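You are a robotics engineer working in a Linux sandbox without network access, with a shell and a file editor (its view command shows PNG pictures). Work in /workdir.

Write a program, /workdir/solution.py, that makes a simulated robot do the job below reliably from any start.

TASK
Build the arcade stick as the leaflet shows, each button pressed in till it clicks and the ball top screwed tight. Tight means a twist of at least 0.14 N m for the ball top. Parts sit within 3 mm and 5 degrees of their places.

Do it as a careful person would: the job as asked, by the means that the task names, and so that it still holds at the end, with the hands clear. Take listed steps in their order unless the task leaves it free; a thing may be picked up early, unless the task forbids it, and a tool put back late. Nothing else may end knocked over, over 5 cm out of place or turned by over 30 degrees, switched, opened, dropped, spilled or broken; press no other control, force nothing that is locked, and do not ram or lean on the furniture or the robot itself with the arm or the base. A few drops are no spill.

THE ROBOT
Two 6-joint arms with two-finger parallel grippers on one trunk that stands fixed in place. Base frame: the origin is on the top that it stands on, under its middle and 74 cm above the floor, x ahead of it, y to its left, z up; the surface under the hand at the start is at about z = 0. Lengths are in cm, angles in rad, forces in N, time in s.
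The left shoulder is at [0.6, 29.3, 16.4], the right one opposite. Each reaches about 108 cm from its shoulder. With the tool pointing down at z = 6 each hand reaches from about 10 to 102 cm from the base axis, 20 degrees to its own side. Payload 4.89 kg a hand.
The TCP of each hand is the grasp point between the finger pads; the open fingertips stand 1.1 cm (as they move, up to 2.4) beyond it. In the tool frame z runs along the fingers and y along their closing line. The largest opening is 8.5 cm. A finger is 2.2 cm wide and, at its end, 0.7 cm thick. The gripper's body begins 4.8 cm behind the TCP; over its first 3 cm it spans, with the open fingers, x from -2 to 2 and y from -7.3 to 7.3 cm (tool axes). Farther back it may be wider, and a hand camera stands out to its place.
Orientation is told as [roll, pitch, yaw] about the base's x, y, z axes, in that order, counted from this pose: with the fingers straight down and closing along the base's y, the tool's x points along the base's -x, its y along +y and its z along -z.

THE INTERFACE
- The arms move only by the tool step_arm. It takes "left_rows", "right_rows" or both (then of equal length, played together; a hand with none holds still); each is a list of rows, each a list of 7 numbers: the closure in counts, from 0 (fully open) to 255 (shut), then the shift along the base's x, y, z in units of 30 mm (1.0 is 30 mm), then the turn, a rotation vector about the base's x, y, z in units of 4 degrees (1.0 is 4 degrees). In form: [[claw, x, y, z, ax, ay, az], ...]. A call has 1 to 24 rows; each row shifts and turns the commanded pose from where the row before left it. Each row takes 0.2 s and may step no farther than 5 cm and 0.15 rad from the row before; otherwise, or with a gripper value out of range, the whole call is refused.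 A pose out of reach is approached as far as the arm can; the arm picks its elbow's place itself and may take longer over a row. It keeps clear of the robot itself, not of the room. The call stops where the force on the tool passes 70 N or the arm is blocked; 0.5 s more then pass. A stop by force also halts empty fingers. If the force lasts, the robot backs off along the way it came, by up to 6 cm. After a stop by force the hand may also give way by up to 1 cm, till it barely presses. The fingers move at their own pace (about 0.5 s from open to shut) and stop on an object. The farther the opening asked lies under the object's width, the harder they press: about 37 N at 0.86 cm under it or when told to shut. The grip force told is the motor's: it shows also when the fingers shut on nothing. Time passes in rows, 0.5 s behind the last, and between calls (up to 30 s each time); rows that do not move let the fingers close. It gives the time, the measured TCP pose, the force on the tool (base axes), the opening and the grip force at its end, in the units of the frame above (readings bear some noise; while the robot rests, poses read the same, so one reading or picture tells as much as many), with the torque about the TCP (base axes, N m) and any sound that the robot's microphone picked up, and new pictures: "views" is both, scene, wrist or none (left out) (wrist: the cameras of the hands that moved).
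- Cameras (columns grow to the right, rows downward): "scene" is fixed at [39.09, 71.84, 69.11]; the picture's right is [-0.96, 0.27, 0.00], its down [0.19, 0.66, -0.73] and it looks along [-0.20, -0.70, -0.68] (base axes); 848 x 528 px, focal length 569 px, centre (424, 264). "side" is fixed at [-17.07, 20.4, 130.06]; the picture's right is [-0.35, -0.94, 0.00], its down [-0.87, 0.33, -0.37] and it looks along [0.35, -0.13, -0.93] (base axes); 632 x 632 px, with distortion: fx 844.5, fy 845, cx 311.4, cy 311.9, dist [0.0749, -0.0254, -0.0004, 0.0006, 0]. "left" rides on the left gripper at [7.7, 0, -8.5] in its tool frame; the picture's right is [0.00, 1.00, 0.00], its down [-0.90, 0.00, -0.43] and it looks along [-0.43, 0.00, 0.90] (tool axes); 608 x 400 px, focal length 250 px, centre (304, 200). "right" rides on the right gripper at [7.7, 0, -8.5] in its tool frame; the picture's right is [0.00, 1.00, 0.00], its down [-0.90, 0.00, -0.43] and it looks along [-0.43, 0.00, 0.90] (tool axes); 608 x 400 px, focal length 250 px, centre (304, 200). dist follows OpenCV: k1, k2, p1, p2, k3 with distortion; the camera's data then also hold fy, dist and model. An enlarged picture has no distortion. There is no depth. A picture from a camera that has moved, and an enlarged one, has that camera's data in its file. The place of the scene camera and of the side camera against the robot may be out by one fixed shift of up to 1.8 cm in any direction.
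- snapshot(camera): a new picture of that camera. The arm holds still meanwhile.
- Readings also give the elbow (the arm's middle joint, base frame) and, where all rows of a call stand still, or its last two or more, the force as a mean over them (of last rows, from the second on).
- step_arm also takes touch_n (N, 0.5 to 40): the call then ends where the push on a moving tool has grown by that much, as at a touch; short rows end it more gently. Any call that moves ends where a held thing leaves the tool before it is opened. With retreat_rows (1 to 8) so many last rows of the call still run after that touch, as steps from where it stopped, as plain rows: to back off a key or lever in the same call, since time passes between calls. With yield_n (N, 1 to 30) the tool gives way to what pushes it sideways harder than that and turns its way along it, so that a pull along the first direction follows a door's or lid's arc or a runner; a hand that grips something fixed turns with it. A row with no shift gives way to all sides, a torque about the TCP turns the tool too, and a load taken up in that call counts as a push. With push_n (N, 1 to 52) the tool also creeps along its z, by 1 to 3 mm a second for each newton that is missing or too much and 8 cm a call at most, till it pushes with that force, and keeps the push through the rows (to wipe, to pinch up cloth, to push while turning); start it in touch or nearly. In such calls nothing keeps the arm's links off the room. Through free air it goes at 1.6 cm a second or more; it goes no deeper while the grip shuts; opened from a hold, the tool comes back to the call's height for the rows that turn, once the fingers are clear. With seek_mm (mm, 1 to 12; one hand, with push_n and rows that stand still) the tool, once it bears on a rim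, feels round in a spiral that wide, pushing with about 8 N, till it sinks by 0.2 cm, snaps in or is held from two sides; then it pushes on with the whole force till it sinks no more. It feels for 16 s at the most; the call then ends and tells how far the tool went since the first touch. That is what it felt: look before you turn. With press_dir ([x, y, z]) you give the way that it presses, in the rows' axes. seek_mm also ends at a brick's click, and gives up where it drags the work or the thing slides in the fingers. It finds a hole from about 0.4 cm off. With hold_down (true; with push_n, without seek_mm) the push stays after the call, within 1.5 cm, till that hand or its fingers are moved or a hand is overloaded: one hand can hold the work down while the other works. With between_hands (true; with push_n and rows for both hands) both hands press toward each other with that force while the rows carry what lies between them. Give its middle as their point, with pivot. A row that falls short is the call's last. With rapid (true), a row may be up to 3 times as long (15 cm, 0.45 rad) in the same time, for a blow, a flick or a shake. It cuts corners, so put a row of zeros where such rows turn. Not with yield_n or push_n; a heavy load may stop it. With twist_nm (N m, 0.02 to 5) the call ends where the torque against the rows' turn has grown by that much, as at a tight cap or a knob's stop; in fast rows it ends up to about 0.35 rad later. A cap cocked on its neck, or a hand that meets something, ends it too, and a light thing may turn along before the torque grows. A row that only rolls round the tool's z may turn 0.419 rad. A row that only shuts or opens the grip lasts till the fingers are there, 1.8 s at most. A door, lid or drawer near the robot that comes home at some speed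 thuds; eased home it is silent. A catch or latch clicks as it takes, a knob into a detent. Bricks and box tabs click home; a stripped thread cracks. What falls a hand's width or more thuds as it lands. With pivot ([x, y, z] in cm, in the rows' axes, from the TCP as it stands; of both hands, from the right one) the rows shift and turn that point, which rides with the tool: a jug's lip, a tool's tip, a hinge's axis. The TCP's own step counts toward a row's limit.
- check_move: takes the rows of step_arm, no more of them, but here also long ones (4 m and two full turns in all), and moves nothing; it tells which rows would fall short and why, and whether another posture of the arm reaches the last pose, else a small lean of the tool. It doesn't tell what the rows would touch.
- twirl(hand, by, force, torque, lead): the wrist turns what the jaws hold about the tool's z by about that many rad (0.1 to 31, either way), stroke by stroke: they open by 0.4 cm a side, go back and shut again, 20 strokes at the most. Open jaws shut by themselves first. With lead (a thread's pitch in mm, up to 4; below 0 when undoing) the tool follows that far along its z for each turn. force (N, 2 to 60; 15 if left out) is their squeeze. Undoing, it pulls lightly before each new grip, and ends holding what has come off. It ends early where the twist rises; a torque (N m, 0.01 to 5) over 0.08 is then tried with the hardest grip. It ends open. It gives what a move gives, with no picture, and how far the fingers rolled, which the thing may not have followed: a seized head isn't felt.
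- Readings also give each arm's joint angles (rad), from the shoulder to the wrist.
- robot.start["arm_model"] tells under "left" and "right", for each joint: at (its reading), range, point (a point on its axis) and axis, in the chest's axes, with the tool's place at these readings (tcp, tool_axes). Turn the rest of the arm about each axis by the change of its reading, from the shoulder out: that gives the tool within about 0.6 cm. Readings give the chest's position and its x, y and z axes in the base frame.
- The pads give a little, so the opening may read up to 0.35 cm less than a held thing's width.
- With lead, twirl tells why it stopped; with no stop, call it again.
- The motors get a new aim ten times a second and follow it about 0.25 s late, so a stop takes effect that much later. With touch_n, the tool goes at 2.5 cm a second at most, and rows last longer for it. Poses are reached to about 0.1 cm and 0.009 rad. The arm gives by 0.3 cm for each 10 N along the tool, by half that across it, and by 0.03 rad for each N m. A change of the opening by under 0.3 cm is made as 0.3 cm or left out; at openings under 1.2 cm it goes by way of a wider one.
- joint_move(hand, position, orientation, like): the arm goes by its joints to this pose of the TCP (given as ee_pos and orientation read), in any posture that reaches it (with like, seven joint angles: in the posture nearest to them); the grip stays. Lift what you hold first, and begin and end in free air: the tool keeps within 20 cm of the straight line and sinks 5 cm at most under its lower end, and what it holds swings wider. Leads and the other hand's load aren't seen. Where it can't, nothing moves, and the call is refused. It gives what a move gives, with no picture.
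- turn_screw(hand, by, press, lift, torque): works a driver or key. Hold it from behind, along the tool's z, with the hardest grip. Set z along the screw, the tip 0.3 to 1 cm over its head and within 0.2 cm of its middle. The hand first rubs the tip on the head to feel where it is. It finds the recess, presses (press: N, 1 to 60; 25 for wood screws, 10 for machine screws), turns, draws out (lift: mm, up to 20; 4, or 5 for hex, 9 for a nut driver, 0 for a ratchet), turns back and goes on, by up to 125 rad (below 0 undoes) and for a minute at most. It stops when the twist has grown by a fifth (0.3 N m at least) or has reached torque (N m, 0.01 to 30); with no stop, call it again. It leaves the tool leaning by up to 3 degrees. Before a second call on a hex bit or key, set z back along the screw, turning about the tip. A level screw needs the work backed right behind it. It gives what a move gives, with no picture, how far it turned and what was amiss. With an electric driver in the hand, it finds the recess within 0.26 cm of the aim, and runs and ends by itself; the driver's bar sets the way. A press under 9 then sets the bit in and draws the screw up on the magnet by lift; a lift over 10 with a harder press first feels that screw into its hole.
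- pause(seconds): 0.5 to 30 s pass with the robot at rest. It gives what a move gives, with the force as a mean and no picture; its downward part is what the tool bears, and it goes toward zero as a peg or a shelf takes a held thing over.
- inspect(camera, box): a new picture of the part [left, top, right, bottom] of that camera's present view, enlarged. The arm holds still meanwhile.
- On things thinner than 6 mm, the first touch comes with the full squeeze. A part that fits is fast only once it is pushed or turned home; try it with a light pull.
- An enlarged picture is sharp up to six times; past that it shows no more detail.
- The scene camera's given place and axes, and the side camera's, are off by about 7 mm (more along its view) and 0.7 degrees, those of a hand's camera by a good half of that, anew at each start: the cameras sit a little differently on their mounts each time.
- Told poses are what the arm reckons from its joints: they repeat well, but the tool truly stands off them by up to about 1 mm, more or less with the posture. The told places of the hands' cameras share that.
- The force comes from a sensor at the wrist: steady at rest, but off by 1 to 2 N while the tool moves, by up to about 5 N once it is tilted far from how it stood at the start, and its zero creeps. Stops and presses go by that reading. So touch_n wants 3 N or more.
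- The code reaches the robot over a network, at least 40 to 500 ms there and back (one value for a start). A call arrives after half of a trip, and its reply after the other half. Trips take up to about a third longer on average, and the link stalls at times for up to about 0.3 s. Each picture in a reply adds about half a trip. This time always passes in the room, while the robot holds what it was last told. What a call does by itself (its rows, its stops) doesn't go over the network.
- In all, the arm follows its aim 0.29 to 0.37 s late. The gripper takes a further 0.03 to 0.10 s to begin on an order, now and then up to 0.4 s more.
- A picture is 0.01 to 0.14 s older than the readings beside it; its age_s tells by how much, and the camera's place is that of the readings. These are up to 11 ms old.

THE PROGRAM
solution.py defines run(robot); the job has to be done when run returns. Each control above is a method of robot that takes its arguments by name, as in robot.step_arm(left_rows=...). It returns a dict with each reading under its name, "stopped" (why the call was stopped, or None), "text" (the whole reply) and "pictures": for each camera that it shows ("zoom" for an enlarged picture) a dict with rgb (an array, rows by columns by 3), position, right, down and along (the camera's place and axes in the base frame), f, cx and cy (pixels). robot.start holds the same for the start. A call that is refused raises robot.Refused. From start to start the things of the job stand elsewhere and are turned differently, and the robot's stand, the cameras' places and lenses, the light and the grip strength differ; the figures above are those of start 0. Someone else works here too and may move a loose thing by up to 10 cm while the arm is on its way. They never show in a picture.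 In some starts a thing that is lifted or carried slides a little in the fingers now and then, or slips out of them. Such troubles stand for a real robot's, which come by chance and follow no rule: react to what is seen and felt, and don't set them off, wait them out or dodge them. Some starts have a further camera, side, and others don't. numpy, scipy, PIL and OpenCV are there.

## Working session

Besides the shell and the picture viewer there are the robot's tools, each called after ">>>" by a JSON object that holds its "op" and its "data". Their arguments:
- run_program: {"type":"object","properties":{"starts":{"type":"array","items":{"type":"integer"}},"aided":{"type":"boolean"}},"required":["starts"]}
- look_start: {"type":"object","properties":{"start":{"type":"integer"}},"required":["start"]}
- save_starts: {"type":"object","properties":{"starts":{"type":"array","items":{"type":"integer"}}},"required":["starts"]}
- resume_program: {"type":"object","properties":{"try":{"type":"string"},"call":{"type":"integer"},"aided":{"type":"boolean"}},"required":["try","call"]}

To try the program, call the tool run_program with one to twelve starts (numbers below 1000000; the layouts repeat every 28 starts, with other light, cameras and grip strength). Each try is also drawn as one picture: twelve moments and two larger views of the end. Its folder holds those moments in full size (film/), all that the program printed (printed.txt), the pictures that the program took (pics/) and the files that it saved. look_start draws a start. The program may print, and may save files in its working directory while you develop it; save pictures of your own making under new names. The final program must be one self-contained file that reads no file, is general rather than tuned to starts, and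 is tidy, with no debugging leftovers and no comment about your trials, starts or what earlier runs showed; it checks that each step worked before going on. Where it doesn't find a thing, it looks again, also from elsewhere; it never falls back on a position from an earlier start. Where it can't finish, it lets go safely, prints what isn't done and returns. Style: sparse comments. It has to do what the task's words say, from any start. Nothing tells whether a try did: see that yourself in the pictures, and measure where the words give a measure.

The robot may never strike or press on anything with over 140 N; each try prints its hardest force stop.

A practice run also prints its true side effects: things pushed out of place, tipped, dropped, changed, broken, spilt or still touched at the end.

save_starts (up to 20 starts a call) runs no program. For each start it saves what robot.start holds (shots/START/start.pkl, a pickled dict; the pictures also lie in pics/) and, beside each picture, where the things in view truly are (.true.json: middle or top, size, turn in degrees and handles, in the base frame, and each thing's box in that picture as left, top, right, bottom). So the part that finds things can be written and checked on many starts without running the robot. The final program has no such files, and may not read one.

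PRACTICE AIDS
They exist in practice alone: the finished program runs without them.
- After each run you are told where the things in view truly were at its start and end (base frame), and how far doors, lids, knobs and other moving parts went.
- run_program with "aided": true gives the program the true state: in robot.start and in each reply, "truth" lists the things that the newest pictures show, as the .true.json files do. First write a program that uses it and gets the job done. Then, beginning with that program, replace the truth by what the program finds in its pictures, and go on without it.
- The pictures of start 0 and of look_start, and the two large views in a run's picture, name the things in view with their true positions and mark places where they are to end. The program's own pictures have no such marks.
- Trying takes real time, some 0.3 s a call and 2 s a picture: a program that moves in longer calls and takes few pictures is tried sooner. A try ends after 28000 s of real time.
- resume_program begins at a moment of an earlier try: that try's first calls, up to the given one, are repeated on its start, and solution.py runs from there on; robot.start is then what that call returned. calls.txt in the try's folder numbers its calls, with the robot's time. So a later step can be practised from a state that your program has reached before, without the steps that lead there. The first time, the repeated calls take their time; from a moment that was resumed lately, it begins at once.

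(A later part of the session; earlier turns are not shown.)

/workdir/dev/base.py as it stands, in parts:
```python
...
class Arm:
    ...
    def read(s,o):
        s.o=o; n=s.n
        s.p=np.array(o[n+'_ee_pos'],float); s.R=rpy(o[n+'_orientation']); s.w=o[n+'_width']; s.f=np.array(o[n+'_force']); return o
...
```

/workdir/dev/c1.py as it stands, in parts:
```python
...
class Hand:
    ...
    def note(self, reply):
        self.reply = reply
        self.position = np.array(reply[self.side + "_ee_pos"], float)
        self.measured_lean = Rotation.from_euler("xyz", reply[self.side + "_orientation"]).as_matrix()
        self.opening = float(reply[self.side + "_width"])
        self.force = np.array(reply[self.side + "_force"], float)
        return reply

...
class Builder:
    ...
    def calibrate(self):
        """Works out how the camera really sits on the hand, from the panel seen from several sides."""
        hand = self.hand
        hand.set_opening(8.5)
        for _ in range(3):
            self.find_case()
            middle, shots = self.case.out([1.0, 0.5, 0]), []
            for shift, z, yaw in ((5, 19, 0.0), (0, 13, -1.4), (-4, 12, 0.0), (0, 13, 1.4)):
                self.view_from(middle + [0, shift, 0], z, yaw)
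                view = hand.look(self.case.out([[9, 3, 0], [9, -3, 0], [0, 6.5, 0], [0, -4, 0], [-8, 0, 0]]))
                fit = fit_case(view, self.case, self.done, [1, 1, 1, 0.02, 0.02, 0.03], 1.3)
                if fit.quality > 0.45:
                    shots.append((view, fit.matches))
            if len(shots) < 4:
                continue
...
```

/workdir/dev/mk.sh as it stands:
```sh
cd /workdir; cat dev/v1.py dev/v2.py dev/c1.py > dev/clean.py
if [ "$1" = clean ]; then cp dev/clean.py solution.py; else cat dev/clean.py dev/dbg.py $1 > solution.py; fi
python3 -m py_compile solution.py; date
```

View /workdir/runs/012_start0/film.png

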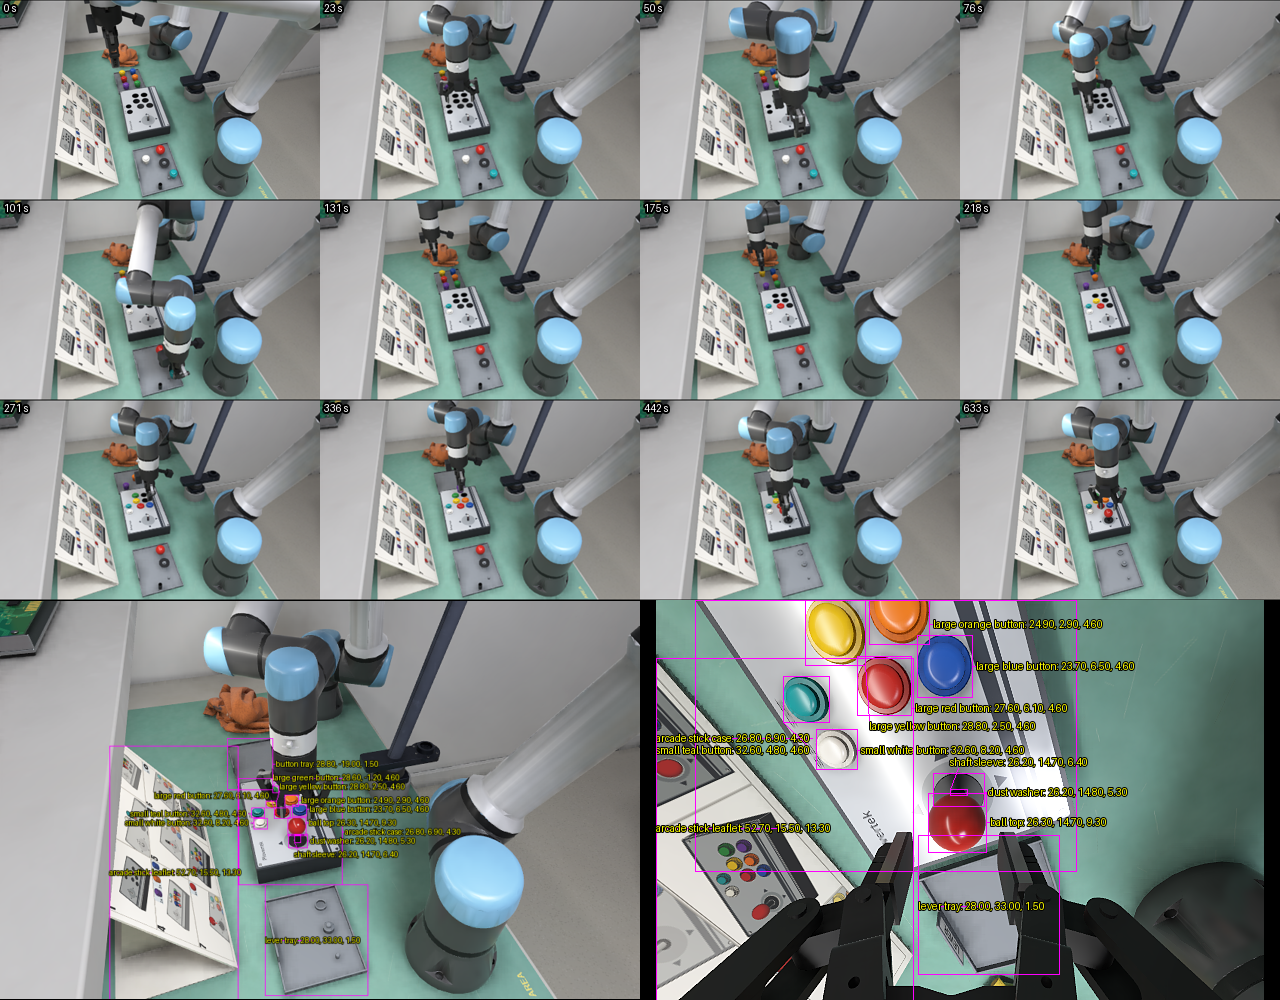

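```bash
cd /workdir && tail -4 runs/012_start0/calls.txt | cut -c1-200; sed -n 262,326p runs/012_start0/log.txt | grep -v -E "^.{8} +[>] " | cut -c1-200; cat > solution.py <<'E'
import numpy as np
def run(robot):
    o=robot.start
    print(o['text'][-700:])
    def say(t,o):
        tr={x['name']:x for x in o.get('truth',[])}
        print(t,o['right_orientation'][2],o['right_torque'],o['right_force'],o['right_width'],o['stopped'],[l for l in o['text'].split('\n') if l.startswith('heard')],[(tr[n]['yaw']) for n in ('ball top','arcade stick case') if n in tr])
    o=robot.step_arm(right_rows=[[0,0,0,0,0,0,0]]*2+[[100,0,0,0,0,0,0]]*3); say('open',o)
    o=robot.step_arm(right_rows=[[255,0,0,0,0,0,0]]*5); say('grip',o)
    for i in range(14):
        o=robot.step_arm(right_rows=[[255,0,0,0,0,0,-0.25]]*2+[[255,0,0,0,0,0,0]]*3,**({'views':'wrist'} if i%4==1 else {})); say(i,o)
E
```

```text
319 510.8 s twirl
320 574.6 s twirl
321 631.1 s twirl
322 632.4 s step_arm
256  357      fit v70 P([28.73 40.58  0.4 ] ax[0.0, -0.0, 1.0] yaw0.0) q0.92 n273 d [-0.17 -0.17  0.  ]
256  357      fit v70 P([28.85 40.65  0.  ] ax[0.0, 0.0, 1.0] yaw0.0) q0.75 n273 d [-0.17 -0.18  0.  ]
256  357     < scan (shaft sleeve) 
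256  357    < locate P([28.73 40.58  0.4 ] ax[0.0, -0.0, 1.0] yaw0.0) TRUE [28.7, 40.6, 1.6] tilt 0 z[0.4, 2.8] yaw -168.0
260  362    fit v71 P([28.75 40.58  0.4 ] ax[0.0, -0.0, 1.0] yaw0.0) q0.98 n273 d [ 0.02 -0.01  0.  ]
262  366    step_arm {'touch_n': 5.0} [28.75, 40.61, 3.89] F [0.3, -0.4, 0.2] w 2.07 g 0.1 []
264  370   < take P([-0.01  0.    3.51] ax[0.003, -0.0, -1.0] yaw179.9) 
269  375      fit v72 P([27.95 14.72  9.82] ax[0.02, -0.0, 1.0] yaw0.0) q0.84 n273 d [ 0.    0.01 -0.03]
269  375     < check_hold P([-0.02  0.01  3.54] ax[-0.017, -0.0, -1.0] yaw179.9) TRUE [27.9, 14.7, 11.1] tilt 0 z[9.8, 12.3] yaw -167.0
270  375     fit v73 P([26.94  6.85  5.23] ax[0.0, -0.0, 1.0] yaw-90.9) q0.81 n166 d [ 0.   -0.02 -0.01]
271  377    < line_up (P([-0.02  0.01  3.54] ax[-0.017, -0.0, -1.0] yaw179.9), [26.47 14.66  5.23]) 
273  384    step_arm {'touch_n': 8.0} [26.43, 14.63, 8.94] F [0.6, -0.2, 0.3] w 1.25 g 35.4 []
274  386    step_arm {'touch_n': 8.0} [26.44, 14.64, 8.75] F [0.6, -0.3, 0.7] w 1.25 g 35.0 []
274  386   < slide_on P([-0.02  0.01  3.54] ax[-0.017, -0.0, -1.0] yaw179.9) 
276  389  < fit None TRUE [26.4, 14.6, 6.4] tilt 0 z[5.2, 7.6] yaw -166.0
280  392      fit v75 P([25.   32.81  1.6 ] ax[-0.0, -0.0, 1.0] yaw-0.0) q0.95 n235 d [0.05 0.11 0.  ]
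280  392      fit v75 P([25.15 32.71  0.4 ] ax[-0.0, 0.0, 1.0] yaw0.0) q0.40 n236 d [-0.03  0.03  0.  ]
280  392      fit v75 P([25.17 32.87  0.  ] ax[-0.0, -0.0, 1.0] yaw-0.0) q0.35 n237 d [-0.09  0.2   0.  ]
280  392     < scan (dust washer) 
280  392    < locate P([25.   32.81  1.6 ] ax[-0.0, -0.0, 1.0] yaw-0.0) TRUE [25.0, 32.8, 1.7] tilt 0 z[1.6, 1.8] yaw -90.0
284  397    fit v76 P([25.01 32.81  1.6 ] ax[-0.0, -0.0, 1.0] yaw-0.0) q0.96 n226 d [0.01 0.01 0.  ]
286  402    step_arm {'touch_n': 5.0} [24.99, 32.79, 3.62] F [0.7, -0.3, 0.1] w 4.64 g 0.0 []
288  405   < take P([-0.03  0.    2.04] ax[0.003, -0.0, -1.0] yaw-133.9) 
293  410      fit v77 P([27.96 14.66  9.88] ax[-0.0, -0.0, 1.0] yaw-46.1) q0.86 n224 d [ 0.02 -0.02  0.  ]
293  410     < check_hold P([-0.06 -0.02  2.04] ax[0.0, -0.0, -1.0] yaw-133.9) TRUE [27.9, 14.7, 10.0] tilt 1 z[9.9, 10.2] yaw -136.0
294  410     fit v78 P([26.94  6.82  5.22] ax[0.0, -0.0, 1.0] yaw-90.9) q0.77 n140 d [ 0.   -0.03 -0.01]
295  413    < line_up (P([-0.06 -0.02  2.04] ax[0.0, -0.0, -1.0] yaw-133.9), [26.47 14.63  5.22]) 
297  420    step_arm {'touch_n': 8.0} [26.45, 14.69, 7.54] F [0.7, -0.3, 0.1] w 3.78 g 33.5 []
297  420   < slide_on P([-0.06 -0.02  2.04] ax[0.0, -0.0, -1.0] yaw-133.9) 
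299  423  < fit None TRUE [26.4, 14.7, 5.3] tilt 0 z[5.2, 5.4] yaw -136.0
302  425      fit v80 P([25.01 27.58  0.7 ] ax[0.0, 0.0, 1.0] yaw0.0) q0.98 n108 d [0.34 0.21 0.  ]
302  425      fit v80 P([25.05 27.59  0.4 ] ax[0.0, 0.0, 1.0] yaw-0.0) q0.59 n108 d [0.32 0.23 0.  ]
302  425      fit v80 P([25.09 27.6   0.  ] ax[0.0, 0.0, 1.0] yaw-0.0) q0.43 n108 d [0.28 0.24 0.  ]
302  425      fit v80 P([24.79 27.59  1.31] ax[-0.0, 0.0, 1.0] yaw0.0) q0.40 n323 d [-0.22  0.01  0.91]
302  425     < scan (ball top) 
302  425    < locate P([25.01 27.58  0.7 ] ax[0.0, 0.0, 1.0] yaw0.0) TRUE [25.0, 27.6, 2.3] tilt 0 z[0.7, 4.0] yaw -90.0
306  429    fit v81 P([25.03 27.58  0.7 ] ax[0.0, 0.0, 1.0] yaw0.0) q0.96 n107 d [0.03 0.   0.  ]
308  434    step_arm {'touch_n': 5.0} [25.1, 27.59, 3.76] F [0.4, 0.2, 0.3] w 4.29 g 0.0 []
310  437   < take P([-0.    0.    3.08] ax[-0.0, 0.0, -1.0] yaw180.0) 
315  442      fit v82 P([27.94 14.71  9.88] ax[-0.001, -0.0, 1.0] yaw0.0) q0.92 n102 d [-0.08 -0.02  0.07]
315  442     < check_hold P([ 0.08 -0.02  3.01] ax[0.001, -0.0, -1.0] yaw180.0) TRUE [28.0, 14.7, 11.5] tilt 0 z[9.8, 13.1] yaw -90.0
316  442     fit v83 P([26.93  6.84  5.22] ax[0.0, -0.0, 1.0] yaw-90.9) q0.79 n153 d [-0.01  0.01 -0.  ]
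317  444    < line_up (P([ 0.08 -0.02  3.01] ax[0.001, -0.0, -1.0] yaw180.0), [26.46 14.65  5.22]) 
318  448    step_arm {'touch_n': 5} [26.49, 14.64, 11.38] F [-0.5, 0.9, -0.5] w 3.35 g 31.5 ['stopped in row 13 (right hand): touch']
```

>>> {"op": "resume_program", "data": {"try": "runs/012_start0", "call": 321, "aided": true}}

```text
start 0: the program ran to its end; ended at 666 s after 16 calls; force stops 0; side effects: stick ball is still touched; picture: runs/013_start0/film.png
truly, at the start (base frame, cm): arcade stick case middle [26.9, 6.9, 4.3], turned -91.0 degrees; shaft sleeve middle [28.7, 40.6, 1.6], turned -168.0 degrees; dust washer middle [25.0, 32.8, 1.7], turned -90.0 degrees; large red button middle [31.4, -19.0, 1.9], turned -88.0 degrees; large yellow button middle [31.5, -24.6, 1.9], turned -88.0 degrees; large green button middle [25.4, -13.5, 1.9], turned -88.0 degrees; large blue button middle [25.7, -24.7, 1.9], turned -88.0 degrees; large orange button middle [25.6, -19.1, 1.9], turned -88.0 degrees; large purple button middle [31.2, -13.4, 1.9], turned -88.0 degrees; small white button middle [31.0, 30.0, 1.9], turned -90.0 degrees; small teal button middle [23.3, 37.9, 1.9], turned -88.0 degrees; ball top middle [25.0, 27.6, 2.3], turned -90.0 degrees; game board middle [58.0, 23.0, 58.6], turned -90.0 degrees; arcade stick leaflet middle [52.7, 15.5, 13.3], turned -86.0 degrees; heat sink middle [58.0, 25.0, 58.5], turned -90.0 degrees; button tray middle [28.8, -19.0, 1.5], turned -88.0 degrees
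truly, at the end (base frame, cm): arcade stick case middle [26.8, 6.9, 4.3], turned -90.0 degrees; shaft sleeve middle [26.3, 14.7, 6.4], turned -166.0 degrees; dust washer middle [26.3, 14.8, 5.3], turned -135.0 degrees; large red button middle [27.6, 6.1, 4.6], turned -50.0 degrees; large yellow button middle [28.8, 2.5, 4.6], turned -89.0 degrees; large green button middle [28.6, -1.2, 4.6], turned -54.0 degrees; large blue button middle [23.7, 6.5, 4.6], turned -54.0 degrees; large orange button middle [24.9, 2.9, 4.6], turned -88.0 degrees; large purple button middle [24.7, -0.8, 4.6], turned -88.0 degrees; small white button middle [32.6, 8.2, 4.6], turned -90.0 degrees; small teal button middle [32.6, 4.8, 4.6], turned -96.0 degrees; ball top middle [26.3, 14.7, 9.3], turned -47.0 degrees; lever tray middle [28.0, 33.0, 1.5], turned -90.0 degrees; arcade stick leaflet middle [52.7, 15.5, 13.3], turned -86.0 degrees; button tray middle [28.8, -19.0, 1.5], turned -88.0 degrees; yellow cloth middle [29.0, 58.6, 1.6], its own corners [[26.5, 65.5, 0.1], [21.4, 57.2, 0.1], [34.4, 46.7, 0.1], [38.4, 64.5, 0.1]], 34% lying open
.94, 0.02]
left_torque: [0.16, 0.04, 0.01]
left_width: 8.5
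left_gripper_force: 0.1
left_joint angles: [0.426, -0.499, 0.0, 1.094, 0.595, 1.571, 0.426]
left_elbow: [-12.8, 49.81, 53.7]
right_ee_pos: [26.29, 14.67, 10.76]
right_orientation: [-0.007, 0.012, 1.18]
right_force: [0.5, 0.1, -0.2]
right_mean force: [0.46, 0.09, -0.13]
right_torque: [-0.03, 0.07, 0.0]
right_width: 5.03
right_gripper_force: 0.1
right_joint angles: [1.005, 0.38, 0.0, 1.751, 2.119, 1.58, -0.173]
right_elbow: [13.79, -28.31, 55.9]
chest position: [0.01, -0.01, 16.4]
chest axes: [[1.0, 0.0, 0.0], [0.0, 1.0, 0.0], [0.0, 0.0, 1.0]]
fingers rolled: 9.826
strokes: 6
stopped: the twist at the wrist rose to the torque asked for
open 1.18 [-0.02, 0.09, 0.01] [0.6, 0.1, -0.3] 5.23 None [] [-25.0, -90.0]
grip 1.178 [-0.08, -0.18, 0.08] [-1.6, -0.6, 1.5] 3.39 None [] [-25.0, -90.0]
0 1.145 [0.1, 0.49, 0.04] [2.5, 0.6, -0.4] 3.39 None [] [-27.0, -90.0]
1 1.106 [-0.03, -0.09, 0.16] [1.8, -0.8, -0.3] 3.39 None [] [-29.0, -90.0]
2 1.075 [-0.06, -0.14, 0.19] [1.2, -1.3, 0.4] 3.39 None [] [-30.0, -90.0]
3 1.043 [0.07, 0.3, 0.13] [2.5, -0.9, -0.5] 3.35 None [] [-32.0, -90.0]
4 1.01 [0.15, 0.52, 0.08] [2.8, -0.2, -0.1] 3.35 None [] [-33.0, -90.0]
5 0.974 [0.21, 0.43, 0.1] [2.3, -0.5, -0.2] 3.35 None [] [-35.0, -90.0]
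6 0.941 [-0.12, -0.22, 0.28] [0.4, -1.3, 0.5] 3.35 None [] [-37.0, -90.0]
7 0.904 [-0.24, -0.25, 0.27] [-0.2, -0.3, -0.3] 3.35 None [] [-38.0, -90.0]
8 0.869 [-0.24, -0.29, 0.24] [0.5, -0.4, -2.8] 3.35 None [] [-40.0, -90.0]
9 0.836 [0.08, 0.26, 0.35] [0.5, -0.3, -3.9] 3.35 None [] [-41.0, -90.0]
10 0.803 [-0.19, 0.03, 0.38] [-0.4, 1.8, -4.2] 3.35 None [] [-43.0, -90.0]
11 0.766 [0.04, 0.2, 0.35] [-0.2, 1.4, -2.2] 3.39 None [] [-44.0, -90.0]
12 0.734 [0.02, 0.18, 0.37] [0.3, 1.8, -4.6] 3.39 None [] [-45.0, -90.0]
13 0.7 [0.25, 0.31, 0.37] [0.4, 0.4, -1.1] 3.39 None [] [-47.0, -90.0]
```

```bash
cd /workdir && cat > solution.py <<'E'
import numpy as np
def run(robot):
    o=robot.start
    def say(t,o):
        tr={x['name']:x for x in o.get('truth',[])}
        print(t,round(np.degrees(o['right_orientation'][2])),o['right_torque'],o['right_width'],o['stopped'] or '',[l for l in o['text'].split('\n') if l.startswith('heard')] or '',[(tr[n]['yaw']) for n in ('ball top','arcade stick case') if n in tr])
    o=robot.step_arm(right_rows=[[255,0,0,0,0,0,0]]*5); say('grip',o)
    for i in range(26):
        o=robot.step_arm(right_rows=[[255,0,0,0,0,0,-0.25]]*4+[[255,0,0,0,0,0,0]]*3); say(i,o)
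    print(o.get('truth'))
E
```

```text
(no output)
```

>>> {"op": "resume_program", "data": {"try": "runs/012_start0", "call": 321, "aided": true}}

```text
start 0: the program ran to its end; ended at 697 s after 27 calls; force stops 0; side effects: stick ball is still touched; picture: runs/014_start0/film.png
truly, at the start (base frame, cm): arcade stick case middle [26.9, 6.9, 4.3], turned -91.0 degrees; shaft sleeve middle [28.7, 40.6, 1.6], turned -168.0 degrees; dust washer middle [25.0, 32.8, 1.7], turned -90.0 degrees; large red button middle [31.4, -19.0, 1.9], turned -88.0 degrees; large yellow button middle [31.5, -24.6, 1.9], turned -88.0 degrees; large green button middle [25.4, -13.5, 1.9], turned -88.0 degrees; large blue button middle [25.7, -24.7, 1.9], turned -88.0 degrees; large orange button middle [25.6, -19.1, 1.9], turned -88.0 degrees; large purple button middle [31.2, -13.4, 1.9], turned -88.0 degrees; small white button middle [31.0, 30.0, 1.9], turned -90.0 degrees; small teal button middle [23.3, 37.9, 1.9], turned -88.0 degrees; ball top middle [25.0, 27.6, 2.3], turned -90.0 degrees; game board middle [58.0, 23.0, 58.6], turned -90.0 degrees; arcade stick leaflet middle [52.7, 15.5, 13.3], turned -86.0 degrees; heat sink middle [58.0, 25.0, 58.5], turned -90.0 degrees; button tray middle [28.8, -19.0, 1.5], turned -88.0 degrees
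truly, at the end (base frame, cm): arcade stick case middle [26.9, 6.9, 4.3], turned -91.0 degrees; shaft sleeve middle [26.3, 14.7, 6.4], turned -167.0 degrees; dust washer middle [26.3, 14.7, 5.3], turned -136.0 degrees; large red button middle [27.7, 6.0, 4.6], turned -50.0 degrees; large yellow button middle [28.8, 2.4, 4.6], turned -90.0 degrees; large green button middle [28.6, -1.3, 4.6], turned -54.0 degrees; large blue button middle [23.8, 6.5, 4.6], turned -54.0 degrees; large orange button middle [24.9, 2.9, 4.6], turned -89.0 degrees; large purple button middle [24.7, -0.8, 4.6], turned -88.0 degrees; small white button middle [32.7, 8.2, 4.6], turned -90.0 degrees; small teal button middle [32.6, 4.8, 4.6], turned -96.0 degrees; ball top middle [26.4, 14.7, 9.3], turned -68.0 degrees; lever tray middle [28.0, 33.0, 1.5], turned -90.0 degrees; arcade stick leaflet middle [52.7, 15.5, 13.3], turned -86.0 degrees; button tray middle [28.8, -19.0, 1.5], turned -88.0 degrees; yellow cloth middle [29.0, 58.6, 1.6], its own corners [[26.5, 65.5, 0.1], [21.4, 57.2, 0.1], [34.4, 46.7, 0.1], [38.4, 64.5, 0.1]], 34% lying open
, -91.0]
22 -24 [-0.02, 0.16, 0.45] 3.47   [-66.0, -91.0]
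23 -28 [-0.21, 0.22, 0.34] 3.43   [-67.0, -91.0]
24 -32 [-0.18, 0.16, 0.32] 3.43   [-67.0, -91.0]
25 -36 [-0.14, 0.19, 0.3] 3.35   [-68.0, -91.0]
[{'name': 'arcade stick case', 'centre': [26.9, 6.9, 4.3], 'size': [26.0, 17.0, 8.6], 'yaw': -91.0, 'tilt': 0, 'foot_top_z': [0.0, 8.6]}, {'name': 'shaft sleeve', 'centre': [26.3, 14.7, 6.4], 'size': [1.3, 1.3, 2.4], 'yaw': -167.0, 'tilt': 0, 'foot_top_z': [5.2, 7.6]}, {'name': 'dust washer', 'centre': [26.3, 14.7, 5.3], 'size': [3.8, 3.8, 0.2], 'yaw': -136.0, 'tilt': 0, 'foot_top_z': [5.2, 5.4]}, {'name': 'large red button', 'centre': [27.7, 6.0, 4.6], 'size': [3.2, 3.2, 3.1], 'yaw': -50.0, 'tilt': 0, 'foot_top_z': [3.0, 6.1]}, {'name': 'large yellow button', 'centre': [28.8, 2.4, 4.6], 'size': [3.2, 3.2, 3.1], 'yaw': -90.0, 'tilt': 0, 'foot_top_z': [3.0, 6.1]}, {'name': 'large green button', 'centre': [28.6, -1.3, 4.6], 'size': [3.2, 3.2, 3.1], 'yaw': -54.0, 'tilt': 0, 'foot_top_z': [3.0, 6.1]}, {'name': 'large blue button', 'centre': [23.8, 6.5, 4.6], 'size': [3.2, 3.2, 3.1], 'yaw': -54.0, 'tilt': 0, 'foot_top_z': [3.0, 6.1]}, {'name': 'large orange button', 'centre': [24.9, 2.9, 4.6], 'size': [3.2, 3.2, 3.1], 'yaw': -89.0, 'tilt': 0, 'foot_top_z': [3.0, 6.1]}, {'name': 'large purple button', 'centre': [24.7, -0.8, 4.6], 'size': [3.2, 3.2, 3.1], 'yaw': -88.0, 'tilt': 0, 'foot_top_z': [3.0, 6.1]}, {'name': 'small white button', 'centre': [32.7, 8.2, 4.6], 'size': [2.6, 2.6, 3.1], 'yaw': -90.0, 'tilt': 0, 'foot_top_z': [3.0, 6.1]}, {'name': 'small teal button', 'centre': [32.6, 4.8, 4.6], 'size': [2.6, 2.6, 3.1], 'yaw': -96.0, 'tilt': 0, 'foot_top_z': [3.0, 6.1]}, {'name': 'ball top', 'centre': [26.4, 14.7, 9.3], 'size': [3.4, 3.4, 3.3], 'yaw': -68.0, 'tilt': 0, 'foot_top_z': [7.6, 10.9]}, {'name': 'lever tray', 'centre': [28.0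, 33.0, 1.5], 'size': [18.0, 14.0, 3.0], 'yaw': -90.0, 'tilt': 0, 'foot_top_z': [0.0, 3.0]}, {'name': 'arcade stick leaflet', 'centre': [52.7, 15.5, 13.3], 'size': [42.0, 19.3, 26.5], 'yaw': -86.0, 'tilt': 0, 'foot_top_z': [0.0, 26.5]}, {'name': 'button tray', 'centre': [28.8, -19.0, 1.5], 'size': [18.0, 14.0, 3.0], 'yaw': -88.0, 'tilt': 0, 'foot_top_z': [0.0, 3.0]}, {'name': 'yellow cloth', 'centre': [29.0, 58.6, 1.6], 'corners': [[20.0, 61.1, 0.4], [32.5, 44.7, 0.5], [40.9, 56.8, 1.9], [25.5, 68.8, 1.4]], 'top_z': 4.5, 'own_corners': [[26.5, 65.5, 0.1], [21.4, 57.2, 0.1], [34.4, 46.7, 0.1], [38.4, 64.5, 0.1]], 'lies_open': 0.34}]
```

```bash
cd /workdir && head -27 runs/014_start0/printed.txt | cut -c1-100
```

```text
grip 68 [0.12, 0.41, -0.07] 3.39   [-25.0, -90.0]
0 64 [-0.12, -0.24, 0.19] 3.39   [-28.0, -90.0]
1 60 [-0.06, -0.05, 0.3] 3.39   [-32.0, -90.0]
2 56 [-0.1, -0.13, 0.32] 3.35   [-36.0, -90.0]
3 52 [-0.02, 0.15, 0.41] 3.35   [-39.0, -90.0]
4 48 [-0.16, -0.14, 0.4] 3.35   [-42.0, -90.0]
5 44 [-0.1, -0.13, 0.35] 3.35   [-45.0, -90.0]
6 40 [0.0, 0.02, 0.35] 3.39   [-47.0, -90.0]
7 36 [-0.18, -0.14, 0.51] 3.39   [-50.0, -90.0]
8 32 [-0.37, -0.14, 0.52] 3.43   [-53.0, -90.0]
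9 28 [-0.45, -0.12, 0.36] 3.43   [-55.0, -90.0]
10 24 [-0.39, 0.03, 0.34] 3.47   [-56.0, -90.0]
11 20 [-0.06, 0.03, 0.5] 3.47   [-57.0, -90.0]
12 16 [-0.05, 0.07, 0.48] 3.47   [-58.0, -90.0]
13 12 [-0.06, -0.01, 0.41] 3.47   [-59.0, -90.0]
14 8 [-0.02, 0.04, 0.38] 3.43   [-59.0, -90.0]
15 4 [-0.13, 0.06, 0.3] 3.39   [-60.0, -90.0]
16 0 [-0.2, 0.11, 0.38] 3.35   [-60.0, -90.0]
17 -4 [0.24, -0.02, 0.51] 3.39   [-61.0, -90.0]
18 -8 [0.01, 0.14, 0.57] 3.43   [-62.0, -90.0]
19 -12 [-0.04, 0.08, 0.58] 3.43   [-64.0, -91.0]
20 -16 [0.09, 0.0, 0.56] 3.47   [-65.0, -91.0]
21 -20 [0.02, 0.13, 0.47] 3.47   [-66.0, -91.0]
22 -24 [-0.02, 0.16, 0.45] 3.47   [-66.0, -91.0]
23 -28 [-0.21, 0.22, 0.34] 3.43   [-67.0, -91.0]
24 -32 [-0.18, 0.16, 0.32] 3.43   [-67.0, -91.0]
25 -36 [-0.14, 0.19, 0.3] 3.35   [-68.0, -91.0]
```

```bash
cd /workdir && python3 - <<'E'
s=open('dev/c1.py').read()
def rep(a,b):
    global s
    assert a in s, a
    s=s.replace(a,b)
rep('''        for _ in range(3):
            hand.note(self.robot.twirl(hand=hand.side, by=31, force=15, torque=0.2, lead=1.0))
            if "20 strokes" not in hand.reply["text"] and hand.reply["stopped"]:''','''        for _ in range(5):
            hand.note(self.robot.twirl(hand=hand.side, by=31, force=15, torque=0.3, lead=1.0))
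            if hand.reply["stopped"]:''')
open('dev/c1.py','w').write(s)
E
sh dev/mk.sh; cat > dev/sum.sh <<'E'
for d in "$@"; do echo "== $d"; grep -E "SETBACK|heard: [^s]|left the|slid|slip|stopped: [^t]" $d/log.txt | awk '{k=$0; sub(/^ *[0-9]+ +[0-9]+ +/,"",k); if(k!=p) print; p=k}' | sed 's/  */ /g' | cut -c1-${W:-200} | head -${N:-8}; done
E
```

```text
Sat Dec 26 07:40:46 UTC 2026
```

>>> {"op": "run_program", "data": {"starts": [1,2,3,10,15,25,9,20], "aided": true}}

```text
start 1: the program ran to its end; ended at 619 s after 341 calls; force stops 0; side effects: none; picture: runs/015_start1/film.png
truly, at the start (base frame, cm): arcade stick case middle [23.8, 3.9, 4.3], turned -2.0 degrees; shaft sleeve middle [22.6, 38.7, 1.6], turned 28.0 degrees; dust washer middle [25.0, 32.8, 1.7], turned -90.0 degrees; large red button middle [30.4, -19.0, 1.9], turned -91.0 degrees; large yellow button middle [30.3, -24.6, 1.9], turned -91.0 degrees; large green button middle [24.6, -13.3, 1.9], turned -91.0 degrees; large blue button middle [24.5, -24.5, 1.9], turned -91.0 degrees; large orange button middle [24.6, -18.9, 1.9], turned -91.0 degrees; large purple button middle [30.4, -13.4, 1.9], turned -91.0 degrees; small white button middle [31.0, 30.0, 1.9], turned -90.0 degrees; small teal button middle [29.3, 39.4, 1.9], turned 109.0 degrees; ball top middle [25.0, 27.6, 2.3], turned -90.0 degrees; game board middle [58.0, 23.0, 58.6], turned -90.0 degrees; heat sink middle [58.0, 25.0, 58.5], turned -90.0 degrees; arcade stick leaflet middle [53.6, 0.9, 13.3], turned -76.0 degrees; button tray middle [27.8, -19.0, 1.5], turned -91.0 degrees
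truly, at the end (base frame, cm): arcade stick case middle [23.7, 3.8, 4.3], turned -1.0 degrees; shaft sleeve middle [15.8, 3.3, 6.4], turned 6.0 degrees; dust washer middle [15.8, 3.4, 5.3], turned -135.0 degrees; large red button middle [24.5, 4.6, 4.6], turned -124.0 degrees; large yellow button middle [28.1, 5.7, 4.6], turned -91.0 degrees; large green button middle [31.8, 5.4, 4.6], turned -90.0 degrees; large blue button middle [24.0, 0.7, 4.6], turned -90.0 degrees; large orange button middle [27.6, 1.8, 4.6], turned -89.0 degrees; large purple button middle [31.3, 1.5, 4.6], turned -88.0 degrees; small white button middle [22.4, 9.6, 4.6], turned -91.0 degrees; small teal button middle [25.8, 9.5, 4.6], turned 104.0 degrees; ball top middle [15.9, 3.3, 9.3], turned -35.0 degrees; button tray middle [27.8, -19.0, 1.5], turned -91.0 degrees; lever tray middle [28.0, 33.0, 1.5], turned -90.0 degrees; arcade stick leaflet middle [53.6, 0.9, 13.3], turned -76.0 degrees
the small teal button is not where it was

start 2: the program crashed; ended at 51 s after 38 calls; force stops 0; side effects: none; picture: runs/015_start2/film.png
truly, at the start (base frame, cm): arcade stick case middle [33.3, 5.5, 4.3], turned 90.0 degrees; shaft sleeve middle [28.7, 41.1, 1.6], turned 170.0 degrees; dust washer middle [25.1, 33.0, 1.7], turned -91.0 degrees; large red button middle [30.6, -19.0, 1.9], turned -90.0 degrees; large yellow button middle [30.6, -24.6, 1.9], turned -90.0 degrees; large green button middle [24.8, -13.4, 1.9], turned -90.0 degrees; large blue button middle [24.8, -24.6, 1.9], turned -90.0 degrees; large orange button middle [24.8, -19.0, 1.9], turned -90.0 degrees; large purple button middle [30.6, -13.4, 1.9], turned -90.0 degrees; small white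 button middle [31.0, 30.0, 1.9], turned -91.0 degrees; small teal button middle [31.2, 36.0, 1.9], turned -91.0 degrees; ball top middle [25.0, 27.8, 2.3], turned -91.0 degrees; arcade stick leaflet middle [54.1, 7.7, 13.3], turned -89.0 degrees; button tray middle [28.0, -19.0, 1.5], turned -90.0 degrees; lever tray middle [28.1, 33.1, 1.5], turned -91.0 degrees; orange t-shirt middle [29.8, -43.0, 3.0], its own corners (two of the hem, then the upper outer ends) [[22.1, -41.0, 0.2], [28.8, -45.9, 0.5], [28.6, -51.6, 0.1], [24.3, -34.1, 0.1]], the middle of its top edge [39.6, -45.5, 0.9], 18% lying open
truly, at the end (base frame, cm): arcade stick case middle [33.3, 5.5, 4.3], turned 90.0 degrees; shaft sleeve middle [28.7, 41.1, 1.6], turned 170.0 degrees; dust washer middle [25.1, 33.0, 1.7], turned -91.0 degrees; large red button middle [30.6, -19.0, 1.9], turned -90.0 degrees; large yellow button middle [30.6, -24.6, 1.9], turned -90.0 degrees; large green button middle [24.8, -13.4, 1.9], turned -90.0 degrees; large blue button middle [24.8, -24.6, 1.9], turned -90.0 degrees; large orange button middle [24.8, -19.0, 1.9], turned -90.0 degrees; large purple button middle [30.6, -13.4, 1.9], turned -90.0 degrees; small white button middle [31.0, 30.0, 1.9], turned -91.0 degrees; small teal button middle [31.2, 36.0, 1.9], turned -91.0 degrees; ball top middle [25.0, 27.8, 2.3], turned -91.0 degrees; arcade stick leaflet middle [54.1, 7.7, 13.3], turned -89.0 degrees; lever tray middle [28.1, 33.1, 1.5], turned -91.0 degrees; button tray middle [28.0, -19.0, 1.5], turned -90.0 degrees
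Traceback (most recent call last):
  File "solution.py", line 986, in run
    _run(_Robot(robot))
    ~~~~^^^^^^^^^^^^^^^
  File "solution.py", line 915, in run
    Builder(robot).build()
    ~~~~~~~~~~~~~~~~~~~~^^
  File "solution.py", line 959, in g
    try: r = f(s, *a, **k)
             ~^^^^^^^^^^^^
  File "solution.py", line 897, in build
    self.use(self.hands[1])
    ~~~~~~~~^^^^^^^^^^^^^^^
  File "solution.py", line 628, in use
    self.calibrate()
    ~~~~~~~~~~~~~~^^
  File "solution.py", line 959, in g
    try: r = f(s, *a, **k)
             ~^^^^^^^^^^^^
  File "solution.py", line 691, in calibrate
    raise Setback("the %s camera could not be calibrated" % hand.side)
<run_path>.Setback: the right camera could not be calibrated

start 3: the program ran to its end; ended at 699 s after 338 calls; force stops 0; side effects: none; picture: runs/015_start3/film.png
truly, at the start (base frame, cm): arcade stick case middle [23.3, 3.6, 4.3], turned 175.0 degrees; shaft sleeve middle [29.2, 38.4, 1.6], turned -7.0 degrees; dust washer middle [26.0, 31.2, 1.7], turned -92.0 degrees; large red button middle [30.6, -19.0, 1.9], turned -90.0 degrees; large yellow button middle [30.6, -24.6, 1.9], turned -90.0 degrees; large green button middle [24.8, -13.4, 1.9], turned -90.0 degrees; large blue button middle [24.8, -24.6, 1.9], turned -90.0 degrees; large orange button middle [24.8, -19.0, 1.9], turned -90.0 degrees; large purple button middle [31.7, -13.7, 1.9], turned -123.0 degrees; small white button middle [31.9, 28.2, 1.9], turned -92.0 degrees; small teal button middle [32.1, 34.2, 1.9], turned -92.0 degrees; ball top middle [25.8, 26.0, 2.3], turned -92.0 degrees; arcade stick leaflet middle [54.3, 1.3, 13.3], turned -106.0 degrees; lever tray middle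 [29.0, 31.3, 1.5], turned -92.0 degrees; button tray middle [28.0, -19.0, 1.5], turned -90.0 degrees; game board middle [58.0, 23.0, 58.6], turned -90.0 degrees
truly, at the end (base frame, cm): arcade stick case middle [23.3, 3.5, 4.3], turned 175.0 degrees; shaft sleeve middle [31.1, 3.4, 6.4], turned -9.0 degrees; dust washer middle [31.1, 3.3, 5.3], turned -138.0 degrees; large red button middle [22.4, 2.8, 4.6], turned -121.0 degrees; large yellow button middle [18.7, 2.0, 4.6], turned -90.0 degrees; large green button middle [15.1, 2.5, 4.6], turned -90.0 degrees; large blue button middle [23.2, 6.7, 4.6], turned -93.0 degrees; large orange button middle [19.5, 5.8, 4.6], turned -90.0 degrees; large purple button middle [15.9, 6.4, 4.6], turned -119.0 degrees; small white button middle [24.2, -2.4, 4.6], turned -91.0 degrees; small teal button middle [20.8, -2.1, 4.6], turned -94.0 degrees; ball top middle [31.1, 3.4, 9.3], turned -38.0 degrees; arcade stick leaflet middle [54.3, 1.3, 13.3], turned -106.0 degrees; button tray middle [28.0, -19.0, 1.5], turned -90.0 degrees; lever tray middle [29.0, 31.3, 1.5], turned -92.0 degrees; thumb nut middle [56.0, 27.0, 62.1], turned -90.0 degrees

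start 10: the program ran to its end; ended at 584 s after 351 calls; force stops 0; side effects: none; picture: runs/015_start10/film.png
truly, at the start (base frame, cm): arcade stick case middle [24.3, -9.5, 4.3], turned 9.0 degrees; shaft sleeve middle [22.4, 23.8, 1.6], turned -157.0 degrees; dust washer middle [25.0, 17.8, 1.7], turned -90.0 degrees; large red button middle [30.6, -34.0, 1.9], turned -90.0 degrees; large yellow button middle [30.6, -39.6, 1.9], turned -90.0 degrees; large green button middle [24.8, -28.4, 1.9], turned -90.0 degrees; large blue button middle [24.8, -39.6, 1.9], turned -90.0 degrees; large orange button middle [24.8, -34.0, 1.9], turned -90.0 degrees; large purple button middle [30.6, -28.4, 1.9], turned -90.0 degrees; small white button middle [31.0, 15.0, 1.9], turned -90.0 degrees; small teal button middle [32.2, 21.9, 1.9], turned 148.0 degrees; ball top middle [25.0, 12.6, 2.3], turned -90.0 degrees; arcade stick leaflet middle [53.9, -16.6, 13.3], turned -87.0 degrees; button tray middle [28.0, -34.0, 1.5], turned -90.0 degrees; orange t-shirt middle [29.9, -58.0, 3.0], its own corners (two of the hem, then the upper outer ends) [[22.1, -55.9, 0.2], [28.8, -60.9, 0.5], [28.6, -66.5, 0.1], [24.3, -49.1, 0.1]], the middle of its top edge [39.6, -60.5, 0.9], 18% lying open; lever tray middle [28.0, 18.0, 1.5], turned -90.0 degrees
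truly, at the end (base frame, cm): arcade stick case middle [24.2, -9.6, 4.3], turned 10.0 degrees; shaft sleeve middle [16.6, -11.5, 6.4], turned -157.0 degrees; dust washer middle [16.6, -11.6, 5.3], turned -135.0 degrees; large red button middle [24.9, -8.7, 4.6], turned -124.0 degrees; large yellow button middle [28.2, -6.9, 4.6], turned -89.0 degrees; large green button middle [31.9, -6.5, 4.6], turned -89.0 degrees; large blue button middle [25.1, -12.6, 4.6], turned -88.0 degrees; large orange button middle [28.5, -10.8, 4.6], turned -89.0 degrees; large purple button middle [32.2, -10.4, 4.6], turned -87.0 degrees; small white button middle [21.9, -4.2, 4.6], turned -87.0 degrees; small teal button middle [25.2, -3.6, 4.6], turned 142.0 degrees; ball top middle [16.6, -11.6, 9.3], turned -127.0 degrees; button tray middle [28.0, -34.0, 1.5], turned -90.0 degrees; lever tray middle [28.0, 18.0, 1.5], turned -90.0 degrees; arcade stick leaflet middle [53.9, -16.6, 13.3], turned -87.0 degrees

start 15: the program ran to its end; ended at 541 s after 345 calls; force stops 0; side effects: none; picture: runs/015_start15/film.png
truly, at the start (base frame, cm): arcade stick case middle [28.0, -9.5, 4.3], turned -84.0 degrees; shaft sleeve middle [28.8, 27.4, 1.6], turned -34.0 degrees; dust washer middle [26.3, 19.4, 1.7], turned -98.0 degrees; large red button middle [30.6, -34.0, 1.9], turned -90.0 degrees; large yellow button middle [30.6, -39.6, 1.9], turned -90.0 degrees; large green button middle [24.8, -28.4, 1.9], turned -90.0 degrees; large blue button middle [24.8, -39.6, 1.9], turned -90.0 degrees; large orange button middle [24.8, -34.0, 1.9], turned -90.0 degrees; large purple button middle [30.6, -28.4, 1.9], turned -90.0 degrees; small white button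 middle [31.9, 15.8, 1.9], turned -98.0 degrees; small teal button middle [32.4, 25.8, 1.9], turned -18.0 degrees; ball top middle [25.6, 14.2, 2.3], turned -98.0 degrees; orange t-shirt middle [29.9, -58.0, 3.0], its own corners (two of the hem, then the upper outer ends) [[22.1, -55.9, 0.2], [28.8, -60.9, 0.5], [28.6, -66.5, 0.1], [24.3, -49.1, 0.1]], the middle of its top edge [39.6, -60.5, 0.9], 18% lying open; button tray middle [28.0, -34.0, 1.5], turned -90.0 degrees; arcade stick leaflet middle [51.0, 2.1, 13.3], turned -87.0 degrees; lever tray middle [29.3, 19.2, 1.5], turned -98.0 degrees
truly, at the end (base frame, cm): arcade stick case middle [27.9, -9.4, 4.3], turned -83.0 degrees; shaft sleeve middle [26.4, -1.8, 6.4], turned -32.0 degrees; dust washer middle [26.4, -1.7, 5.3], turned -132.0 degrees; large red button middle [28.8, -10.1, 4.6], turned -124.0 degrees; large yellow button middle [30.4, -13.5, 4.6], turned -90.0 degrees; large green button middle [30.7, -17.2, 4.6], turned -84.0 degrees; large blue button middle [24.9, -10.2, 4.6], turned -90.0 degrees; large orange button middle [26.5, -13.6, 4.6], turned -81.0 degrees; large purple button middle [26.7, -17.3, 4.6], turned -90.0 degrees; small white button middle [33.5, -7.3, 4.6], turned -101.0 degrees; small teal button middle [33.9, -10.7, 4.6], turned -17.0 degrees; ball top middle [26.4, -1.7, 9.3], turned -41.0 degrees; arcade stick leaflet middle [51.0, 2.1, 13.3], turned -87.0 degrees; lever tray middle [29.3, 19.2, 1.5], turned -98.0 degrees; button tray middle [28.0, -34.0, 1.5], turned -90.0 degrees

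start 25: the program ran to its end; ended at 632 s after 337 calls; force stops 0; side effects: none; picture: runs/015_start25/film.png
truly, at the start (base frame, cm): arcade stick case middle [25.4, 5.3, 4.3], turned -95.0 degrees; shaft sleeve middle [22.5, 43.0, 1.2], turned -64.0 degrees; dust washer middle [26.0, 32.0, 1.7], turned -88.0 degrees; large red button middle [30.6, -19.0, 1.9], turned -90.0 degrees; large yellow button middle [30.6, -24.6, 1.9], turned -90.0 degrees; large green button middle [24.8, -13.4, 1.9], turned -90.0 degrees; large blue button middle [24.8, -24.6, 1.9], turned -90.0 degrees; large orange button middle [24.8, -19.0, 1.9], turned -90.0 degrees; large purple button middle [30.6, -13.4, 1.9], turned -90.0 degrees; small white button middle [32.1, 29.4, 1.9], turned -88.0 degrees; small teal button middle [32.6, 39.5, 1.9], turned 54.0 degrees; ball top middle [26.2, 26.8, 2.3], turned -88.0 degrees; arcade stick leaflet middle [49.6, 12.0, 13.3], turned -91.0 degrees; button tray middle [28.0, -19.0, 1.5], turned -90.0 degrees; lever tray middle [28.9, 32.3, 1.5], turned -88.0 degrees; orange t-shirt middle [29.8, -43.0, 3.0], its own corners (two of the hem, then the upper outer ends) [[22.1, -41.0, 0.2], [28.8, -45.9, 0.5], [28.6, -51.6, 0.1], [24.3, -34.1, 0.1]], the middle of its top edge [39.6, -45.5, 0.9], 18% lying open
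truly, at the end (base frame, cm): arcade stick case middle [25.3, 5.3, 4.3], turned -94.0 degrees; shaft sleeve middle [25.3, 13.2, 6.4], turned -102.0 degrees; dust washer middle [25.2, 13.2, 5.3], turned -133.0 degrees; large red button middle [26.0, 4.5, 4.6], turned -124.0 degrees; large yellow button middle [26.9, 0.8, 4.6], turned -91.0 degrees; large green button middle [26.4, -2.9, 4.6], turned -90.0 degrees; large blue button middle [22.1, 5.2, 4.6], turned -94.0 degrees; large orange button middle [23.1, 1.5, 4.6], turned -89.0 degrees; large purple button middle [22.6, -2.2, 4.6], turned -93.0 degrees; small white button middle [31.2, 6.3, 4.6], turned -86.0 degrees; small teal button middle [30.9, 2.9, 4.6], turned 58.0 degrees; ball top middle [25.3, 13.2, 9.3], turned -32.0 degrees; lever tray middle [28.9, 32.3, 1.5], turned -88.0 degrees; arcade stick leaflet middle [49.6, 12.0, 13.3], turned -91.0 degrees; button tray middle [28.0, -19.0, 1.5], turned -90.0 degrees

start 9: the program ran to its end; ended at 98 s after 101 calls; force stops 0; side effects: none; picture: runs/015_start9/film.png
truly, at the start (base frame, cm): arcade stick case middle [23.0, 1.5, 4.3], turned 147.0 degrees; shaft sleeve middle [25.0, 35.9, 1.6], turned -15.0 degrees; dust washer middle [25.0, 27.8, 1.7], turned -90.0 degrees; large red button middle [30.6, -24.0, 1.9], turned -90.0 degrees; large yellow button middle [30.6, -29.6, 1.9], turned -90.0 degrees; large green button middle [24.8, -18.4, 1.9], turned -90.0 degrees; large blue button middle [24.8, -29.6, 1.9], turned -90.0 degrees; large orange button middle [24.8, -24.0, 1.9], turned -90.0 degrees; large purple button middle [30.6, -18.4, 1.9], turned -90.0 degrees; small white button middle [31.0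, 25.0, 1.9], turned -90.0 degrees; small teal button middle [29.9, 32.1, 1.9], turned -95.0 degrees; ball top middle [25.0, 22.6, 2.3], turned -90.0 degrees; arcade stick leaflet middle [52.3, -4.9, 13.3], turned -98.0 degrees; button tray middle [28.0, -24.0, 1.5], turned -90.0 degrees; lever tray middle [28.0, 28.0, 1.5], turned -90.0 degrees; orange t-shirt middle [29.8, -48.0, 3.0], its own corners (two of the hem, then the upper outer ends) [[22.1, -46.0, 0.2], [28.8, -50.9, 0.5], [28.6, -56.6, 0.1], [24.3, -39.1, 0.1]], the middle of its top edge [39.6, -50.5, 0.9], 18% lying open
truly, at the end (base frame, cm): arcade stick case middle [23.0, 1.5, 4.3], turned 147.0 degrees; shaft sleeve middle [25.0, 35.9, 1.6], turned -15.0 degrees; dust washer middle [25.0, 27.8, 1.7], turned -90.0 degrees; large red button middle [30.6, -24.0, 1.9], turned -90.0 degrees; large yellow button middle [30.6, -29.6, 1.9], turned -90.0 degrees; large green button middle [24.8, -18.4, 1.9], turned -90.0 degrees; large blue button middle [24.8, -29.6, 1.9], turned -90.0 degrees; large orange button middle [24.8, -24.0, 1.9], turned -90.0 degrees; large purple button middle [30.6, -18.4, 1.9], turned -90.0 degrees; small white button middle [31.0, 25.0, 1.9], turned -90.0 degrees; small teal button middle [29.9, 32.1, 1.9], turned -95.0 degrees; ball top middle [25.0, 22.6, 2.3], turned -90.0 degrees; arcade stick leaflet middle [52.3, -4.9, 13.3], turned -98.0 degrees; button tray middle [28.0, -24.0, 1.5], turned -90.0 degrees; lever tray middle [28.0, 28.0, 1.5], turned -90.0 degrees
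the small white button was not found
the small white button was not found
the small white button was not found

start 20: the program ran to its end; ended at 574 s after 337 calls; force stops 0; side effects: none; picture: runs/015_start20/film.png
truly, at the start (base frame, cm): arcade stick case middle [25.8, 5.9, 4.3], turned 163.0 degrees; shaft sleeve middle [21.9, 39.4, 1.6], turned -157.0 degrees; dust washer middle [25.0, 32.8, 1.7], turned -90.0 degrees; large red button middle [30.6, -19.0, 1.9], turned -90.0 degrees; large yellow button middle [30.6, -24.6, 1.9], turned -90.0 degrees; large green button middle [24.8, -13.4, 1.9], turned -90.0 degrees; large blue button middle [24.8, -24.6, 1.9], turned -90.0 degrees; large orange button middle [24.8, -19.0, 1.9], turned -90.0 degrees; large purple button middle [30.6, -13.4, 1.9], turned -90.0 degrees; small white button middle [31.0, 30.0, 1.9], turned -90.0 degrees; small teal button middle [32.1, 39.4, 1.9], turned -139.0 degrees; ball top middle [25.0, 27.6, 2.3], turned -90.0 degrees; arcade stick leaflet middle [54.3, 7.3, 13.3], turned -83.0 degrees; button tray middle [28.0, -19.0, 1.5], turned -90.0 degrees; lever tray middle [28.0, 33.0, 1.5], turned -90.0 degrees; orange t-shirt middle [29.8, -43.0, 3.0], its own corners (two of the hem, then the upper outer ends) [[22.1, -41.0, 0.2], [28.8, -45.9, 0.5], [28.6, -51.6, 0.1], [24.3, -34.1, 0.1]], the middle of its top edge [39.6, -45.5, 0.9], 18% lying open
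truly, at the end (base frame, cm): arcade stick case middle [25.8, 5.7, 4.3], turned 162.0 degrees; shaft sleeve middle [33.4, 4.0, 6.4], turned 166.0 degrees; dust washer middle [33.4, 4.0, 5.3], turned -136.0 degrees; large red button middle [24.8, 5.2, 4.6], turned -125.0 degrees; large yellow button middle [21.0, 5.2, 4.6], turned -90.0 degrees; large green button middle [17.6, 6.5, 4.6], turned -129.0 degrees; large blue button middle [26.4, 8.8, 4.6], turned -125.0 degrees; large orange button middle [22.6, 8.8, 4.6], turned -90.0 degrees; large purple button middle [19.1, 10.1, 4.6], turned -90.0 degrees; small white button middle [25.4, -0.2, 4.6], turned -91.0 degrees; small teal button middle [22.1, 0.8, 4.6], turned -134.0 degrees; ball top middle [33.4, 3.9, 9.3], turned -34.0 degrees; arcade stick leaflet middle [54.3, 7.3, 13.3], turned -83.0 degrees; button tray middle [28.0, -19.0, 1.5], turned -90.0 degrees; lever tray middle [28.0, 33.0, 1.5], turned -90.0 degrees
the small white button is not where it was
```

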